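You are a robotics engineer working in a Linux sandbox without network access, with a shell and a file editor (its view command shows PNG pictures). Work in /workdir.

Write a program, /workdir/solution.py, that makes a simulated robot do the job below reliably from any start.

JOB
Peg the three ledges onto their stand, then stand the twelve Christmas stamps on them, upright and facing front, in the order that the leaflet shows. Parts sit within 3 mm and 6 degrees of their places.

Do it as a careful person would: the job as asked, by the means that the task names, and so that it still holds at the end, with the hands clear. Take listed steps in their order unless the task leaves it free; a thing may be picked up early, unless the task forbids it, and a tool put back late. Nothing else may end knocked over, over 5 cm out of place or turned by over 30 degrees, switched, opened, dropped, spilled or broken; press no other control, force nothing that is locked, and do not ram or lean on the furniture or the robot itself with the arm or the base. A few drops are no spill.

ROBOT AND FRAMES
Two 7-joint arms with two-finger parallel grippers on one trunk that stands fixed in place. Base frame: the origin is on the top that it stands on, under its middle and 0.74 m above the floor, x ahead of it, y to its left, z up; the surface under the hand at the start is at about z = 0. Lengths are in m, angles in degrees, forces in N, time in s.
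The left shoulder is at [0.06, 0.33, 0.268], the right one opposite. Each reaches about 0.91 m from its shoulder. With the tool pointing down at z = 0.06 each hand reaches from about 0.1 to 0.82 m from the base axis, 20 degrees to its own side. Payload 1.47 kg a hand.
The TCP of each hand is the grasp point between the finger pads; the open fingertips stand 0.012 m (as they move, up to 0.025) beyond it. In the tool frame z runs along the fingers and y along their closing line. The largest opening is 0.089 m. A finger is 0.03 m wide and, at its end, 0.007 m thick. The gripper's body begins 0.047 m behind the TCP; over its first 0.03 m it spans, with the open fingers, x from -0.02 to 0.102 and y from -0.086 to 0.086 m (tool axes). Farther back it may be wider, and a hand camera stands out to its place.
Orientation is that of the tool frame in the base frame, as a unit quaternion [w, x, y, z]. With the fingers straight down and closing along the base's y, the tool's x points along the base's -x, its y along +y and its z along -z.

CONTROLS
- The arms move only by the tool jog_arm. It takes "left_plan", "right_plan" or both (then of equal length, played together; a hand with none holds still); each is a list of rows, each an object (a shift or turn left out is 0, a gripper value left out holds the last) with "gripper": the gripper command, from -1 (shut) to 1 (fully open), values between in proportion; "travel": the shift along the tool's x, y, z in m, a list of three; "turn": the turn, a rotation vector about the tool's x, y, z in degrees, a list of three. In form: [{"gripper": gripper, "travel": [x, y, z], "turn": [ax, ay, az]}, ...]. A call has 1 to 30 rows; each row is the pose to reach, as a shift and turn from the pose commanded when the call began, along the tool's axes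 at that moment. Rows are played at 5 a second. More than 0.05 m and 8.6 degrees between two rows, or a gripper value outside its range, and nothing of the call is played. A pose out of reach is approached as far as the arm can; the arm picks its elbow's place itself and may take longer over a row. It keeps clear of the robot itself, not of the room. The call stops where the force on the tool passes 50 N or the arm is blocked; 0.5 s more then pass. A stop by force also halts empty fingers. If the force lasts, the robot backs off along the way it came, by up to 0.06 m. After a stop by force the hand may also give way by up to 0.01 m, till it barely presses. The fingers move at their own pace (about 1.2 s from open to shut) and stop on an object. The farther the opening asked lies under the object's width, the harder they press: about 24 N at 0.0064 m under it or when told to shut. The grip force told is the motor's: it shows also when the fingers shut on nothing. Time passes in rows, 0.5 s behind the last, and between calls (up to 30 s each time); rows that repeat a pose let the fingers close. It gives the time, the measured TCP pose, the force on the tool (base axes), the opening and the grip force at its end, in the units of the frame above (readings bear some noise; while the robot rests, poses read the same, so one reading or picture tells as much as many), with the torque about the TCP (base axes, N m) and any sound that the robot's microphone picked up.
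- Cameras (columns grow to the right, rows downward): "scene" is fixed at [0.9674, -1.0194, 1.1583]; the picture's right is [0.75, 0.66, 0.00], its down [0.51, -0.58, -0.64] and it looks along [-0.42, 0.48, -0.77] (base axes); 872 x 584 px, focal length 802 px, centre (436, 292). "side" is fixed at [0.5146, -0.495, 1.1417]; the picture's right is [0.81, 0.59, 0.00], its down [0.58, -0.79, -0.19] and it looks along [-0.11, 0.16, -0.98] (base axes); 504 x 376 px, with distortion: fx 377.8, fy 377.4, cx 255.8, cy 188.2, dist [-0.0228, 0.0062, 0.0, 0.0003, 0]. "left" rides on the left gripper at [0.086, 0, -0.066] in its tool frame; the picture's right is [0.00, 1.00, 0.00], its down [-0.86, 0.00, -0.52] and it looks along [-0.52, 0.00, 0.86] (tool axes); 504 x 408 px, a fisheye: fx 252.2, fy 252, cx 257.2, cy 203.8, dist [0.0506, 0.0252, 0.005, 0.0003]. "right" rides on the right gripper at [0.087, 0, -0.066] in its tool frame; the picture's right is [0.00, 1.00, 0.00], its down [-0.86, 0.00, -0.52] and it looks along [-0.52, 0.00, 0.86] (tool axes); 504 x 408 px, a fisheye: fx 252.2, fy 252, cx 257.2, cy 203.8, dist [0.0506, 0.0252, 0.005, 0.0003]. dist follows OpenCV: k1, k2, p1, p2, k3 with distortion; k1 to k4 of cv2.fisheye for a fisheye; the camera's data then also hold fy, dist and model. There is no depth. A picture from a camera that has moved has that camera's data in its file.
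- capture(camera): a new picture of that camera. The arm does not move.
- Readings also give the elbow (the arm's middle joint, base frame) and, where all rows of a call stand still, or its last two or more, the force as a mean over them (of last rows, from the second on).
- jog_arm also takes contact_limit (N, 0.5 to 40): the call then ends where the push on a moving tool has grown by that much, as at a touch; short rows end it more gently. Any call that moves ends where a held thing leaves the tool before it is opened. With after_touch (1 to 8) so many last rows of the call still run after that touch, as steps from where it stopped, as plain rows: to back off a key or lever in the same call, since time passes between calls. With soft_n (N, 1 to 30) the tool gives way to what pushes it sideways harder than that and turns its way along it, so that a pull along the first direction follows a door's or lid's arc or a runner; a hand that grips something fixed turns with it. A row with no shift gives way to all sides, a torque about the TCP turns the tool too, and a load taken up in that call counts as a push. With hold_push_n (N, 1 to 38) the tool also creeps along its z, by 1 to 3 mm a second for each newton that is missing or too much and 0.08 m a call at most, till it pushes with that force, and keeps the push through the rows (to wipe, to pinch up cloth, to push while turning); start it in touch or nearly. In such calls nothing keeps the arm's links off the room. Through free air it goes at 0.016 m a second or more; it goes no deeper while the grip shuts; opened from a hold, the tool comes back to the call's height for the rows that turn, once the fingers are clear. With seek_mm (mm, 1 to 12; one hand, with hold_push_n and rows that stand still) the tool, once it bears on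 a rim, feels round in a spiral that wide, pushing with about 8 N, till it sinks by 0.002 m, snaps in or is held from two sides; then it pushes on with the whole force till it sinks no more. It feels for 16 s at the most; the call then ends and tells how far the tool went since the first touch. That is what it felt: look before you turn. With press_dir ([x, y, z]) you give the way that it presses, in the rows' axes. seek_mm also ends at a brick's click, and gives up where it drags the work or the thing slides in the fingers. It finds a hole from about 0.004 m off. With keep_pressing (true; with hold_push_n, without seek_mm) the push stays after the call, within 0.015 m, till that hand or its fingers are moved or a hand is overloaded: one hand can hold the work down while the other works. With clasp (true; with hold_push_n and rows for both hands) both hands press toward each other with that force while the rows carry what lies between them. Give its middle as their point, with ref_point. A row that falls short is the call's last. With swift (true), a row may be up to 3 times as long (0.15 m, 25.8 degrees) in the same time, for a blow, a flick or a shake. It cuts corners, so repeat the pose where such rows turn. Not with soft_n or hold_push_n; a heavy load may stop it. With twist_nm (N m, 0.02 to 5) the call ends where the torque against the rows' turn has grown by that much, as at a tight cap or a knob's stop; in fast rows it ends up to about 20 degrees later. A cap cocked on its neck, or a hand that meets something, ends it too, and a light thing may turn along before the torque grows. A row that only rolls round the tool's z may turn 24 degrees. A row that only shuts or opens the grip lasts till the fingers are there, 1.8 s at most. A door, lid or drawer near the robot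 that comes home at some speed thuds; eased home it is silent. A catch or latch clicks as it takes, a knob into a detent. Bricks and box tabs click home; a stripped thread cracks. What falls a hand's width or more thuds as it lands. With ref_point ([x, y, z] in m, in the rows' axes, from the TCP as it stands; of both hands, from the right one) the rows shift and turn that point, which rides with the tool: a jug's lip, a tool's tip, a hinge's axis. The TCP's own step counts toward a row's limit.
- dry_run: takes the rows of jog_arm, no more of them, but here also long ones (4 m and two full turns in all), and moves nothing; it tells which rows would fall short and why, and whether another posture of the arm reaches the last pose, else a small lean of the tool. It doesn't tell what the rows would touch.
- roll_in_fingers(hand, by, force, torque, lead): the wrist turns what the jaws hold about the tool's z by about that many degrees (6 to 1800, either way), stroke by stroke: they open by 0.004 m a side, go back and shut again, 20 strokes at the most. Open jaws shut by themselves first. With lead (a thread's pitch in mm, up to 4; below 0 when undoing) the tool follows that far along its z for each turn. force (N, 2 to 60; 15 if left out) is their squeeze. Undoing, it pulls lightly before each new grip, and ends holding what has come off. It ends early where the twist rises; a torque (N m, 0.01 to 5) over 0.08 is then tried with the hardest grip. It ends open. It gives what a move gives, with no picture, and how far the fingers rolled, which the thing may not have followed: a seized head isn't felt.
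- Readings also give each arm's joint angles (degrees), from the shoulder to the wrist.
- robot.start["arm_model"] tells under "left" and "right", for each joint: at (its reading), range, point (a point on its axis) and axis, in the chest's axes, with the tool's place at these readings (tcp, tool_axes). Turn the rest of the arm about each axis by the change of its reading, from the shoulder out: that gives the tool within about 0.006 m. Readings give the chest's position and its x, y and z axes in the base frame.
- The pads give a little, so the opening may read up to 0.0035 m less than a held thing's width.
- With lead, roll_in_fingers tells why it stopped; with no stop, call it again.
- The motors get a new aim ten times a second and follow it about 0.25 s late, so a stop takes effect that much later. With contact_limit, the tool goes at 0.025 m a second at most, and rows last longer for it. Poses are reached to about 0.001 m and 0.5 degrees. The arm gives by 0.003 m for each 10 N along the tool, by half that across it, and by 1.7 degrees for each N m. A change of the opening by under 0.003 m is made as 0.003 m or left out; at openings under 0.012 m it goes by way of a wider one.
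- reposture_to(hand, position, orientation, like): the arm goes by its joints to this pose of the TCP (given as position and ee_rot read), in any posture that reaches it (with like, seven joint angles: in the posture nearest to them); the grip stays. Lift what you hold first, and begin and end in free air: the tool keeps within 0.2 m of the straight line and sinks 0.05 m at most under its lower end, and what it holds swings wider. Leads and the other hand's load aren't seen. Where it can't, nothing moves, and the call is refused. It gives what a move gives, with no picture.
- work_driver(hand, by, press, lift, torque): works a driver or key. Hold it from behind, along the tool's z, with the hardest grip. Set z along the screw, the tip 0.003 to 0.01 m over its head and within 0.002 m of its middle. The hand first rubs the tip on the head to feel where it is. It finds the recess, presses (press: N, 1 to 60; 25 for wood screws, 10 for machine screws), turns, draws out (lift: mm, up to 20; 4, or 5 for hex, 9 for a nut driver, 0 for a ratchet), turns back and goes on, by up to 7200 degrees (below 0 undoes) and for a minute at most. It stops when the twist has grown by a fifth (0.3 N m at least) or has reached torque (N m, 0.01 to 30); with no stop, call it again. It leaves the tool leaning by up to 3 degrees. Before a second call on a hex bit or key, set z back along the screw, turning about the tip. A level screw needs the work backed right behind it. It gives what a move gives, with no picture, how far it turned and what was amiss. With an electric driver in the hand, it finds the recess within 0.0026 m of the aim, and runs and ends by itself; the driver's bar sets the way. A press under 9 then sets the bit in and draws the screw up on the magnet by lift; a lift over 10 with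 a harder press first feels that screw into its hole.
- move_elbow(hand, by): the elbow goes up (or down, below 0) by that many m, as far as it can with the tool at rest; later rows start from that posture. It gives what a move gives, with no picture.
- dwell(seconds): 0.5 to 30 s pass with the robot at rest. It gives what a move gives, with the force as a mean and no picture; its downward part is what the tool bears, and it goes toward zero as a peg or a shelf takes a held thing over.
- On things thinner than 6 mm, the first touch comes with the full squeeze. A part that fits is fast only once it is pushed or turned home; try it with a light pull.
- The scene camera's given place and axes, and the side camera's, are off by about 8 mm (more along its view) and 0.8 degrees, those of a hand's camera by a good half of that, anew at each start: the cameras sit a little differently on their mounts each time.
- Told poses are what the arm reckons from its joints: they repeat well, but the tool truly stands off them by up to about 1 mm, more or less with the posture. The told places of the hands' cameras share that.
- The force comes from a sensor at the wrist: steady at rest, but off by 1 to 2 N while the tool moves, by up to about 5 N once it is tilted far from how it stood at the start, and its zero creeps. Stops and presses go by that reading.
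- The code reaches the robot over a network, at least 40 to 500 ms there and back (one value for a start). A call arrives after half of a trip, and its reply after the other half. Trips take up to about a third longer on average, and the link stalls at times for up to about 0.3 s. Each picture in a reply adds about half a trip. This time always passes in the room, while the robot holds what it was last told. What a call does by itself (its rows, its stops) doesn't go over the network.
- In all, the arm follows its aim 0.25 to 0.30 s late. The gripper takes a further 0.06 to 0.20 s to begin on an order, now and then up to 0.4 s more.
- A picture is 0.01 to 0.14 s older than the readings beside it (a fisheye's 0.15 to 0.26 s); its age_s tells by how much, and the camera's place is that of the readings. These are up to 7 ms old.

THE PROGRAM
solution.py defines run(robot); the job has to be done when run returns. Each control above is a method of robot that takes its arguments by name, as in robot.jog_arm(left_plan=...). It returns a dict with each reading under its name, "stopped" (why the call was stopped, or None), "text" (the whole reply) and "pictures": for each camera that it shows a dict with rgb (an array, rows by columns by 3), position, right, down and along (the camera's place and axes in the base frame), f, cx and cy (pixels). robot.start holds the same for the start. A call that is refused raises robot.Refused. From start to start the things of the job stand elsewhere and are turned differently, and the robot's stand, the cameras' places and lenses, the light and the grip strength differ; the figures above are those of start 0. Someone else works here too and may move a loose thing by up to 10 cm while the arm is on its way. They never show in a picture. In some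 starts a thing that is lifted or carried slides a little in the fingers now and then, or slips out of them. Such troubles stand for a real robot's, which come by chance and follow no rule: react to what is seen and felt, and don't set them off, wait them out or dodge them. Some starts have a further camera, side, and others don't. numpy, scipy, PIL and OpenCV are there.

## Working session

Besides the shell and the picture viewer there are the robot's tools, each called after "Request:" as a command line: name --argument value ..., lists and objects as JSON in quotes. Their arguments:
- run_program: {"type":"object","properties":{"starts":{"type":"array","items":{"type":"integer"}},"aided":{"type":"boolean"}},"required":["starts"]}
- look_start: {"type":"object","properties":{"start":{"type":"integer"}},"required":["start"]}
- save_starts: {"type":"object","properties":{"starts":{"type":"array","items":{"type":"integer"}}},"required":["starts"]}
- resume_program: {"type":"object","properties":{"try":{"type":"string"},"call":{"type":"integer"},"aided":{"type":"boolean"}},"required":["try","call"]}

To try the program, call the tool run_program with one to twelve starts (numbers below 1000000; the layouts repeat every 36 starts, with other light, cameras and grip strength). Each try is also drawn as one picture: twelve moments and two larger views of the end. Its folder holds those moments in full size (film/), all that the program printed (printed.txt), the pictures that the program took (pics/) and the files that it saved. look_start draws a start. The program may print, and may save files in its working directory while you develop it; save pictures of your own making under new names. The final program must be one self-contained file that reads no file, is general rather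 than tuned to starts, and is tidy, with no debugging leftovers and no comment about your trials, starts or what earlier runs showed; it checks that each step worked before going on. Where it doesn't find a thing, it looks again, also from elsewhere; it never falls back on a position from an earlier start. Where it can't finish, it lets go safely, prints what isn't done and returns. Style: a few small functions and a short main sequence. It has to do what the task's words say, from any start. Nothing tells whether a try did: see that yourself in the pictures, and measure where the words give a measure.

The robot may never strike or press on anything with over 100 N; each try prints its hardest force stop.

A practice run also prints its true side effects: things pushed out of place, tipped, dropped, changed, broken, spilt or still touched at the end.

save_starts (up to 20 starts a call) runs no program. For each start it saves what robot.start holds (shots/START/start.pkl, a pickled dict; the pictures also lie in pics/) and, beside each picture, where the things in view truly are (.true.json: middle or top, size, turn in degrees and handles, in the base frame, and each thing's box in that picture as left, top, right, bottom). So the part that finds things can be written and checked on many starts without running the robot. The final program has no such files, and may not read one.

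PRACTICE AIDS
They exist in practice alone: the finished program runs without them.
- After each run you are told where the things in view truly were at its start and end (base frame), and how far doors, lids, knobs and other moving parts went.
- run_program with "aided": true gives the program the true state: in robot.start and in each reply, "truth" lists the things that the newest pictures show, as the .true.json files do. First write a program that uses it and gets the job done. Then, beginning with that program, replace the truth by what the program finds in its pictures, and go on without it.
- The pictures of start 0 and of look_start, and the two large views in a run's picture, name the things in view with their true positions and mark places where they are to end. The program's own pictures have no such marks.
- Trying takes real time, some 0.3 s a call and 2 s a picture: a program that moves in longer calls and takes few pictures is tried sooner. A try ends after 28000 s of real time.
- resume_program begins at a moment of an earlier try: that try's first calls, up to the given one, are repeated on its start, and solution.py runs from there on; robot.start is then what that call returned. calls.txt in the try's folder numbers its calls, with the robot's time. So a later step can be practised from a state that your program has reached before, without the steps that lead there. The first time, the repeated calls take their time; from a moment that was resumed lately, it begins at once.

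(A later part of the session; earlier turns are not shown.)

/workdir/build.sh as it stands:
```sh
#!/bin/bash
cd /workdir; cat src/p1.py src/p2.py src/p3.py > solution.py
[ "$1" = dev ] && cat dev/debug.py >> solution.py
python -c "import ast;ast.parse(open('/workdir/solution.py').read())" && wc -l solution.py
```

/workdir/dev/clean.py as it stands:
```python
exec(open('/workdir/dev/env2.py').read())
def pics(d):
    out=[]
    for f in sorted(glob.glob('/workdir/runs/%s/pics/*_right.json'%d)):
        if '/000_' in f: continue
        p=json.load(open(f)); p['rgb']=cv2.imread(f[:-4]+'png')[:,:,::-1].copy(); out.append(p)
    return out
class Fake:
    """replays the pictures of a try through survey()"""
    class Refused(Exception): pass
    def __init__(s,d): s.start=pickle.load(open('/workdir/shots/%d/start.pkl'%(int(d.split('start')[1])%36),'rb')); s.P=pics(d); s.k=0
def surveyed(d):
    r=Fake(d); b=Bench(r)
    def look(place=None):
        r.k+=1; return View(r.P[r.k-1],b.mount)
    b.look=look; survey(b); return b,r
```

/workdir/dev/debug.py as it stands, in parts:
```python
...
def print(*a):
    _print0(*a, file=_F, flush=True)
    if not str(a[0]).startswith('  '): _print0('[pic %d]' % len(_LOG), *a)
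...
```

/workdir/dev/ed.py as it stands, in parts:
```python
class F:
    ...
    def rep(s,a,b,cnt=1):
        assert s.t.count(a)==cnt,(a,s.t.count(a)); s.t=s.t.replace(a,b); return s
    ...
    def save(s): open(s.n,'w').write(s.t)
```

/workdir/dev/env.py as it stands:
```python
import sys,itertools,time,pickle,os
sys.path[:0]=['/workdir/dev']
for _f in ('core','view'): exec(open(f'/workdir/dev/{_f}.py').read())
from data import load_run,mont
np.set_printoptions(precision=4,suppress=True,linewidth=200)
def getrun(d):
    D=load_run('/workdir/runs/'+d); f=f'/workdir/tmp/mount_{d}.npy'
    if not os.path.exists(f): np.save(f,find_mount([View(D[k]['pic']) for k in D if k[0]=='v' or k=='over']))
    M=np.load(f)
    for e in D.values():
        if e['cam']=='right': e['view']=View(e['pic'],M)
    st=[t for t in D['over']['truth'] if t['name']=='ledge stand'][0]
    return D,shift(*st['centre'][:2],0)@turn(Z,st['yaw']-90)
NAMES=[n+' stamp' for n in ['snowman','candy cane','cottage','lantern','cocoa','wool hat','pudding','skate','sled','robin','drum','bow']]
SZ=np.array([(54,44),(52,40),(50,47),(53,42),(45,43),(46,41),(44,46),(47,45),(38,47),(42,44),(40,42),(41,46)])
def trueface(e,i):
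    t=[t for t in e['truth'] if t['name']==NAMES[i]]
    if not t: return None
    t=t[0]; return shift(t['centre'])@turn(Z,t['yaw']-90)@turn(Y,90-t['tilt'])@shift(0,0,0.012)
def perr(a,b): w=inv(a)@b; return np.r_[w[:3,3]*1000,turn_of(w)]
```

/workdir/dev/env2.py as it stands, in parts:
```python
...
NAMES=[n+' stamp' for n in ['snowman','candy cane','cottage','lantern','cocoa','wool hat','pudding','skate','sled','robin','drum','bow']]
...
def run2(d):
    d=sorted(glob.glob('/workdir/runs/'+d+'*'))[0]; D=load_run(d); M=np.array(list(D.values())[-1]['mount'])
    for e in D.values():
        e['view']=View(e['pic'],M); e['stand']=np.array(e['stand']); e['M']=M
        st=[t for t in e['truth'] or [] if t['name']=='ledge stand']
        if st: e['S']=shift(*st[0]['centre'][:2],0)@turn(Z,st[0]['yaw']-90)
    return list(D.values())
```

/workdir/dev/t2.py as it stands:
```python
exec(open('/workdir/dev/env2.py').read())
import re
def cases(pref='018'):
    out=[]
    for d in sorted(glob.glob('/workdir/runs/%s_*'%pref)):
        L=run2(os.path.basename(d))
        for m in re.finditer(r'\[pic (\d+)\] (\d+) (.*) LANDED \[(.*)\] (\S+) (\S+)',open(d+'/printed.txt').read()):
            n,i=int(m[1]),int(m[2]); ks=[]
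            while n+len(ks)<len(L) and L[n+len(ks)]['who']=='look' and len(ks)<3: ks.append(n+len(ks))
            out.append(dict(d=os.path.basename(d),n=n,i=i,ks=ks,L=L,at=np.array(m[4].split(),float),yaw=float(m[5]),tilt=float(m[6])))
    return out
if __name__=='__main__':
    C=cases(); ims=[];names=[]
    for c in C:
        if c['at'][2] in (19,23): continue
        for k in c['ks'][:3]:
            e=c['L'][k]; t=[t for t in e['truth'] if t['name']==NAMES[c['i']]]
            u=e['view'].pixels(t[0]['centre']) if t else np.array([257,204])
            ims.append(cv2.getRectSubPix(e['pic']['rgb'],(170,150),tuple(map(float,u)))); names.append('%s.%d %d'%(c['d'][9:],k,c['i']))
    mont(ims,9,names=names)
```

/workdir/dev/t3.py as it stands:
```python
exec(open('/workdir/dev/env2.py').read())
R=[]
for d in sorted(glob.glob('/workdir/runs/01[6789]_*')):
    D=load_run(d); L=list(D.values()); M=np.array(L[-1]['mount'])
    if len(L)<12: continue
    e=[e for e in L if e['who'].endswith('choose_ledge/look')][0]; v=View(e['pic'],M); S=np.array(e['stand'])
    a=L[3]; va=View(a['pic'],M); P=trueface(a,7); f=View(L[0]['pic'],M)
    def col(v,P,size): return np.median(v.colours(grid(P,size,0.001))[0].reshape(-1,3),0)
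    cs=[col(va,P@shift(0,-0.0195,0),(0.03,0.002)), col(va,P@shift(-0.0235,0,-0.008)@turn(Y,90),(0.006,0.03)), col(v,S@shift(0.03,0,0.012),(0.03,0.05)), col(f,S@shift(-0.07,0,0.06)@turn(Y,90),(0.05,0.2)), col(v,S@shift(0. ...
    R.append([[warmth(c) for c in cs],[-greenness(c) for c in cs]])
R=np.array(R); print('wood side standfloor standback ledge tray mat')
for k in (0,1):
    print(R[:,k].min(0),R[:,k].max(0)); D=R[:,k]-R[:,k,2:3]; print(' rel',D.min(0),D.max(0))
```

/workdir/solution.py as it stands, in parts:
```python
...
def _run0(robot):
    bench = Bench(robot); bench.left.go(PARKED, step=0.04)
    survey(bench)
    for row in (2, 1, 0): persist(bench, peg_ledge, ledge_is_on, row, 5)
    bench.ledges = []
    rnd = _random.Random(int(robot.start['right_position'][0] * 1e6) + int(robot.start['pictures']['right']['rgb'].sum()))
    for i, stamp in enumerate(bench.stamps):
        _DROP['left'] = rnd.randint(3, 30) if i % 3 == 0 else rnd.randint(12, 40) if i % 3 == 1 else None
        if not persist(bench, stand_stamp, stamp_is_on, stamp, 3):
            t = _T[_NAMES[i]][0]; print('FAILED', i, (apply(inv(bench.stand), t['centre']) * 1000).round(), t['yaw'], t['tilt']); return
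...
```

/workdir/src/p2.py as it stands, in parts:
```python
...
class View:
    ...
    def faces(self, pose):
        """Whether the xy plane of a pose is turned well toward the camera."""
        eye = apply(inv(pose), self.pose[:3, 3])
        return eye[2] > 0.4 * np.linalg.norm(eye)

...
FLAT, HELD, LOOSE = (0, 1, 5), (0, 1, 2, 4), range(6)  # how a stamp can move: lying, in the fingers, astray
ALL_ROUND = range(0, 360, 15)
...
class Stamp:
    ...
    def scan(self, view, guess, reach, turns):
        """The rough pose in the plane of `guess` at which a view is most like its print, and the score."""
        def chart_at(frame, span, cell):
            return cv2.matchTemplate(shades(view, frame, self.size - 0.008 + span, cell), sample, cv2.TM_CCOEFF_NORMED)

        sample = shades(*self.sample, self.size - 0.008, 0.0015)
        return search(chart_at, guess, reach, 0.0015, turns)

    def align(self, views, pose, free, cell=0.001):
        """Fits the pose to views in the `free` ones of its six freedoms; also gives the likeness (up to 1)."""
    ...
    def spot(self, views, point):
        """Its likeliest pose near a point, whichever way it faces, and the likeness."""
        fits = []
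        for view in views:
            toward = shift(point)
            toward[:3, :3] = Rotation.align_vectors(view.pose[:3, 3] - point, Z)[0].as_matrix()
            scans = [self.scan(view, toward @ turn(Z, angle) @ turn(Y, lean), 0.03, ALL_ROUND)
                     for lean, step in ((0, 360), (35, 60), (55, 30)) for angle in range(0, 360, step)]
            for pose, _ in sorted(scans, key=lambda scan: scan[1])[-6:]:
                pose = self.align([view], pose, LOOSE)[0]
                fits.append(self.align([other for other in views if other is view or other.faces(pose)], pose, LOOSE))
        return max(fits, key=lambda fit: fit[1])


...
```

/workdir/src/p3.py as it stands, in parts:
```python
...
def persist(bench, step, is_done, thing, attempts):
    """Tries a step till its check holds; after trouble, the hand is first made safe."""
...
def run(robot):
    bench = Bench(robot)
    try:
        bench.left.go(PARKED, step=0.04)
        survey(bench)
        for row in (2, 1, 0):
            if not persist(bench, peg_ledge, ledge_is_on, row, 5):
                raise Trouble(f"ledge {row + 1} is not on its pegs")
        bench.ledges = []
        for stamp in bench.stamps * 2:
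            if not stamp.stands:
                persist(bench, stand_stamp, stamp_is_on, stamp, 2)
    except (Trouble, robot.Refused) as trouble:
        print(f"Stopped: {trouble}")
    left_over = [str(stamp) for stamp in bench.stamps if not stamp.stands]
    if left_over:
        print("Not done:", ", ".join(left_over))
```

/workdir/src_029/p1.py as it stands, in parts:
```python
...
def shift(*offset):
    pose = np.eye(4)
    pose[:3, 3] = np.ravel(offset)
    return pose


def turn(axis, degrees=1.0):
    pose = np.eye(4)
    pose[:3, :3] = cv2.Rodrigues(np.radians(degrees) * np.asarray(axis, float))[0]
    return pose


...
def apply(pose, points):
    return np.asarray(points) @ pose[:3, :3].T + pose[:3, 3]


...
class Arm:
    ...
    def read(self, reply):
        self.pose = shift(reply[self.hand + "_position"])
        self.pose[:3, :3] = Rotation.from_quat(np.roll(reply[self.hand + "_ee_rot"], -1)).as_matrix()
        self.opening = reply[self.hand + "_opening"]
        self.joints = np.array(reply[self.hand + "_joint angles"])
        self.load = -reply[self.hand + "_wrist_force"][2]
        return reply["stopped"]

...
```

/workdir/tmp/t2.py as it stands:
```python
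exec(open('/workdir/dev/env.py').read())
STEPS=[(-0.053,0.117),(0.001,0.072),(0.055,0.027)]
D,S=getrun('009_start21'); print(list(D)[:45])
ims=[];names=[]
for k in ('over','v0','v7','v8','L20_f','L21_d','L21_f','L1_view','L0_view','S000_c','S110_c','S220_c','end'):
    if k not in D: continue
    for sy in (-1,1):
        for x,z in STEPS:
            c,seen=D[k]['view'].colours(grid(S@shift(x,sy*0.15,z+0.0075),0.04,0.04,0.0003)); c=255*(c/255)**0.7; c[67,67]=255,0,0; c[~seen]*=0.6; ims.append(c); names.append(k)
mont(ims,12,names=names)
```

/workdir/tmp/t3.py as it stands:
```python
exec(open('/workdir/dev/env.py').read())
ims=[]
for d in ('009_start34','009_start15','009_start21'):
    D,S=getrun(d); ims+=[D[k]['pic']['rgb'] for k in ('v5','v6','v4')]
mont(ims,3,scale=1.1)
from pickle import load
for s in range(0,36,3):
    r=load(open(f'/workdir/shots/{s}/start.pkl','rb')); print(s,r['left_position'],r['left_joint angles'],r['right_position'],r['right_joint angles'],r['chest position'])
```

View /workdir/tmp/a.png

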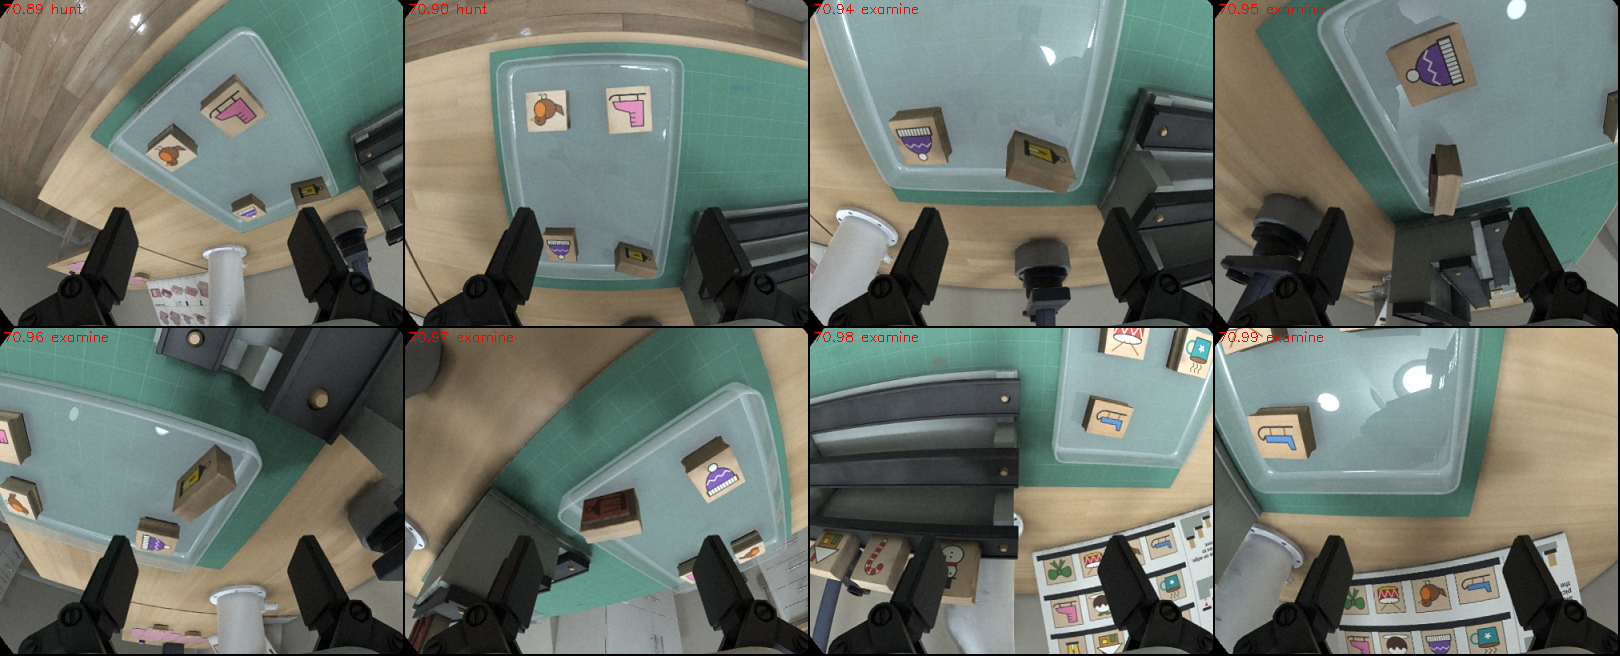

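```bash
cd /workdir && cat > /tmp/t.py <<'E'
exec(open('/workdir/dev/clean.py').read())
cv2.setNumThreads(1)
d=sys.argv[1]; b,r=surveyed(d); D=run2(d)
def spot(self, views, point, depths, top):
    fits = []
    for view in views:
        toward = shift(point)
        toward[:3, :3] = Rotation.align_vectors(view.pose[:3, 3] - point, Z)[0].as_matrix()
        scans = [self.scan(view, toward @ shift(0,0,dz) @ turn(Z, angle) @ turn(Y, lean), 0.03, ALL_ROUND) for dz in depths
                 for lean, step in ((0, 360), (35, 60), (55, 30)) for angle in range(0, 360, step)]
        for pose, _ in sorted(scans, key=lambda scan: scan[1])[-top:]:
            pose = self.align([view], pose, LOOSE)[0]
            fits.append(self.align([other for other in views if other is view or other.faces(pose)], pose, LOOSE))
    return max(fits, key=lambda fit: fit[1])
for i,ks,err in eval(sys.argv[2]):
    s=b.stamps[i]; c=np.array([t for t in D[ks[0]]['truth'] if t['name']==NAMES[i]][0]['centre']); V=[D[k]['view'] for k in ks]
    for depths in ((0,),(0.012,),(0.024,),(0.005,0.025)):
        t=time.time(); p,l=spot(s,V,c+np.array(err)/1000,depths,6); print(d,i,ks,depths,'%.2f'%l,(apply(p,[0,0,-.012])-c)*1000,'tilt %.0f'%np.degrees(np.arccos(p[2,2])),'%.0fs'%(time.time()-t),flush=True)
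E
grep -B3 "SPOT" runs/032_start63/dbg.txt | grep "pic\|SPOT" | cut -c1-150 | sed 's/stand_stamp.*hunt//' | head -24
OMP_NUM_THREADS=1 python /tmp/t.py 032_start70 "[(3,[94,95],(-10.7,14.5,-10)),(3,[94,95,96],(-10.7,14.5,-10))]"
```

```text
  [pic 037 call 150] /examine/look
    SPOT stamp 1 of row 1 2 like 0.97 tilt 1 err [ 0.67 -1.65 -0.42] point err [ 1.22 -1.98  0.  ]
  [pic 040 call 169] stand_stamp/make_ready/bring_out/examine/look
    SPOT stamp 1 of row 1 2 like 0.97 tilt 0 err [ 0.09 -1.4  -0.14] point err [-0.32 -0.6   0.  ]
  [pic 058 call 243] /examine/look
    SPOT stamp 2 of row 1 2 like 0.94 tilt 90 err [-0.55 -0.35 -0.61] point err [ -8.7  -11.42 -11.  ]
  [pic 059 call 246] /examine/look
    SPOT stamp 2 of row 1 3 like 0.94 tilt 90 err [-0.55 -0.35 -0.61] point err [ -8.7  -11.42 -11.  ]
  [pic 060 call 249] /examine/look
    SPOT stamp 2 of row 1 4 like 0.94 tilt 90 err [-0.55 -0.35 -0.61] point err [ -8.7  -11.42 -11.  ]
  [pic 061 call 252] /examine/look
    SPOT stamp 2 of row 1 5 like 0.94 tilt 90 err [-0.55 -0.35 -0.61] point err [ -8.7  -11.42 -11.  ]
  [pic 064 call 274] stand_stamp/make_ready/bring_out/examine/look
    SPOT stamp 2 of row 1 2 like 0.97 tilt 0 err [-0.2  -1.83 -0.31] point err [-0.32 -2.6   0.  ]
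  [pic 082 call 355] /examine/look
    SPOT stamp 4 of row 1 2 like 0.98 tilt 0 err [ 0.44 -0.57 -0.2 ] point err [ 1.14 -1.22  0.  ]
  [pic 094 call 400] /examine/look
    SPOT stamp 4 of row 1 2 like 0.98 tilt 37 err [ 1.38 -1.19  0.07] point err [-6.83  7.11 -7.  ]
  [pic 097 call 419] stand_stamp/make_ready/bring_out/examine/look
    SPOT stamp 4 of row 1 2 like 0.97 tilt 0 err [-0.23 -0.34  0.12] point err [-0.32 -0.6   0.  ]
032_start70 3 [94, 95] (0,) 0.61 [9.52 3.7  5.26] tilt 74 5s
032_start70 3 [94, 95] (0.012,) 0.98 [-1.84 -0.17 -2.05] tilt 89 4s
032_start70 3 [94, 95] (0.024,) 0.98 [-1.71 -0.13 -1.88] tilt 89 4s
032_start70 3 [94, 95] (0.005, 0.025) 0.61 [9.42 3.66 5.13] tilt 74 6s
032_start70 3 [94, 95, 96] (0,) 0.97 [-0.33  0.14 -0.1 ] tilt 90 7s
032_start70 3 [94, 95, 96] (0.012,) 0.98 [-1.84 -0.17 -2.05] tilt 89 8s
032_start70 3 [94, 95, 96] (0.024,) 0.98 [-1.71 -0.13 -1.88] tilt 89 7s
032_start70 3 [94, 95, 96] (0.005, 0.025) 0.53 [17.9  36.45 16.86] tilt 60 10s
```

```bash
cd /workdir && grep -B4 -m1 "SPOT" runs/032_start70/dbg.txt | grep "pic\|SPOT" | cut -c1-150; python - <<'E'
s=open('/tmp/t.py').read(); s=s[:s.index('for i,ks,err in')]+'''
for i,ks,err in eval(sys.argv[2]):
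    s=b.stamps[i]; c=np.array([t for t in D[ks[0]]['truth'] if t['name']==NAMES[i]][0]['centre']); V=[D[k]['view'] for k in ks]
    for depths,top in (((0,),6),((0.015,),6),((0.015,),19)):
        rng=np.random.default_rng(0); ok=0; t=time.time()
        for n in range(7):
            p,l=spot(s,V,c+(np.array(err)+rng.normal(0,3,3))/1000,depths,top); ok+=l>0.85 and np.linalg.norm(apply(p,[0,0,-.012])-c)<0.005
        print(d,i,depths,top,ok,'/7 %.0fs'%((time.time()-t)/7),flush=True)
'''
open('/tmp/t2.py','w').write(s)
E
(OMP_NUM_THREADS=1 timeout 560 python /tmp/t2.py 032_start70 "[(3,[94,95],(-10.7,14.5,-10)),(0,[41,42],(-8,10,-10))]" > /tmp/s1.txt 2>&1 & OMP_NUM_THREADS=1 timeout 560 python /tmp/t2.py 032_start63 "[(1,[57,58],(-8.7,-11.4,-11)),(3,[93,94],(-7,7,-7))]" > /tmp/s2.txt 2>&1; wait); cat /tmp/s1.txt /tmp/s2.txt
```

```text
  [pic 041 call 161] stand_stamp/make_ready/hunt/hunt/examine/look
  [pic 042 call 164] stand_stamp/make_ready/hunt/hunt/examine/look
    SPOT stamp 1 of row 1 2 like 0.97 tilt 90 err [0.13 0.92 0.89] point err [-11.01  25.13 -11.  ]
032_start70 3 (0,) 6 1 /7 5s
032_start70 3 (0.015,) 6 5 /7 5s
032_start70 3 (0.015,) 19 5 /7 12s
032_start70 0 (0,) 6 7 /7 4s
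032_start70 0 (0.015,) 6 7 /7 4s
032_start70 0 (0.015,) 19 7 /7 12s
032_start63 1 (0,) 6 3 /7 5s
032_start63 1 (0.015,) 6 5 /7 5s
032_start63 1 (0.015,) 19 5 /7 12s
032_start63 3 (0,) 6 7 /7 3s
032_start63 3 (0.015,) 6 7 /7 3s
032_start63 3 (0.015,) 19 7 /7 10s
```

```bash
cd /workdir && python - <<'E'
s=open('/tmp/t2.py').read()
s=s.replace("def spot(self, views, point, depths, top):","def spot(self, views, point, depths, top):\n    top,reach,leans=top").replace("0.03, ALL_ROUND","reach, ALL_ROUND").replace("((0, 360), (35, 60), (55, 30))","leans")
s=s.replace("(((0,),6),((0.015,),6),((0.015,),19))","(((0.015,),(6,0.045,((0,360),(35,60),(55,30)))),((0.025,),(6,0.03,((0,360),(35,60),(55,30)))),((0.025,),(6,0.045,((0,360),(35,60),(55,30)))),((0.02,),(8,0.04,((0,360),(30,60),(50,20)))))")
open('/tmp/t3.py','w').write(s)
E
(OMP_NUM_THREADS=1 timeout 570 python /tmp/t3.py 032_start70 "[(3,[94,95],(-10.7,14.5,-10)),(0,[41,42],(-11,25,-11))]" > /tmp/s1.txt 2>&1 & OMP_NUM_THREADS=1 timeout 570 python /tmp/t3.py 032_start63 "[(1,[57,58],(-8.7,-11.4,-11)),(3,[81,82],(1,-1,0))]" > /tmp/s2.txt 2>&1; wait); cat /tmp/s1.txt /tmp/s2.txt
```

```text
032_start70 3 (0.015,) (6, 0.045, ((0, 360), (35, 60), (55, 30))) 5 /7 6s
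032_start70 3 (0.025,) (6, 0.03, ((0, 360), (35, 60), (55, 30))) 7 /7 5s
032_start70 3 (0.025,) (6, 0.045, ((0, 360), (35, 60), (55, 30))) 7 /7 5s
032_start70 3 (0.02,) (8, 0.04, ((0, 360), (30, 60), (50, 20))) 7 /7 7s
032_start70 0 (0.015,) (6, 0.045, ((0, 360), (35, 60), (55, 30))) 7 /7 5s
032_start70 0 (0.025,) (6, 0.03, ((0, 360), (35, 60), (55, 30))) 6 /7 5s
032_start70 0 (0.025,) (6, 0.045, ((0, 360), (35, 60), (55, 30))) 6 /7 6s
032_start70 0 (0.02,) (8, 0.04, ((0, 360), (30, 60), (50, 20))) 7 /7 8s
032_start63 1 (0.015,) (6, 0.045, ((0, 360), (35, 60), (55, 30))) 6 /7 5s
032_start63 1 (0.025,) (6, 0.03, ((0, 360), (35, 60), (55, 30))) 7 /7 4s
032_start63 1 (0.025,) (6, 0.045, ((0, 360), (35, 60), (55, 30))) 7 /7 5s
032_start63 1 (0.02,) (8, 0.04, ((0, 360), (30, 60), (50, 20))) 6 /7 6s
032_start63 3 (0.015,) (6, 0.045, ((0, 360), (35, 60), (55, 30))) 7 /7 4s
032_start63 3 (0.025,) (6, 0.03, ((0, 360), (35, 60), (55, 30))) 7 /7 3s
032_start63 3 (0.025,) (6, 0.045, ((0, 360), (35, 60), (55, 30))) 7 /7 4s
032_start63 3 (0.02,) (8, 0.04, ((0, 360), (30, 60), (50, 20))) 7 /7 5s
```

```bash
cd /workdir && cat > /tmp/e.py <<'E'
exec(open('/workdir/dev/ed.py').read())
F('src/p2.py').rep('''            scans = [self.scan(view, toward @ turn(Z, angle) @ turn(Y, lean), 0.03, ALL_ROUND)
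                     for lean, step in ((0, 360), (35, 60), (55, 30)) for angle in range(0, 360, step)]
            for pose, _ in sorted(scans, key=lambda scan: scan[1])[-6:]:''','''            scans = [self.scan(view, toward @ shift(0, 0, 0.021) @ turn(Z, angle) @ turn(Y, lean), 0.04, ALL_ROUND)
                     for lean, step in ((0, 360), (30, 60), (50, 20)) for angle in range(0, 360, step)]
            for pose, _ in sorted(scans, key=lambda scan: scan[1])[-8:]:''').save()
F('src/p3.py').rep("persist(bench, stand_stamp, stamp_is_on, stamp, 2)","persist(bench, stand_stamp, stamp_is_on, stamp, 3)").save()
E
python /tmp/e.py && ./build.sh && cp solution.py tmp/solution_033.py
```

```text
1069 solution.py
```

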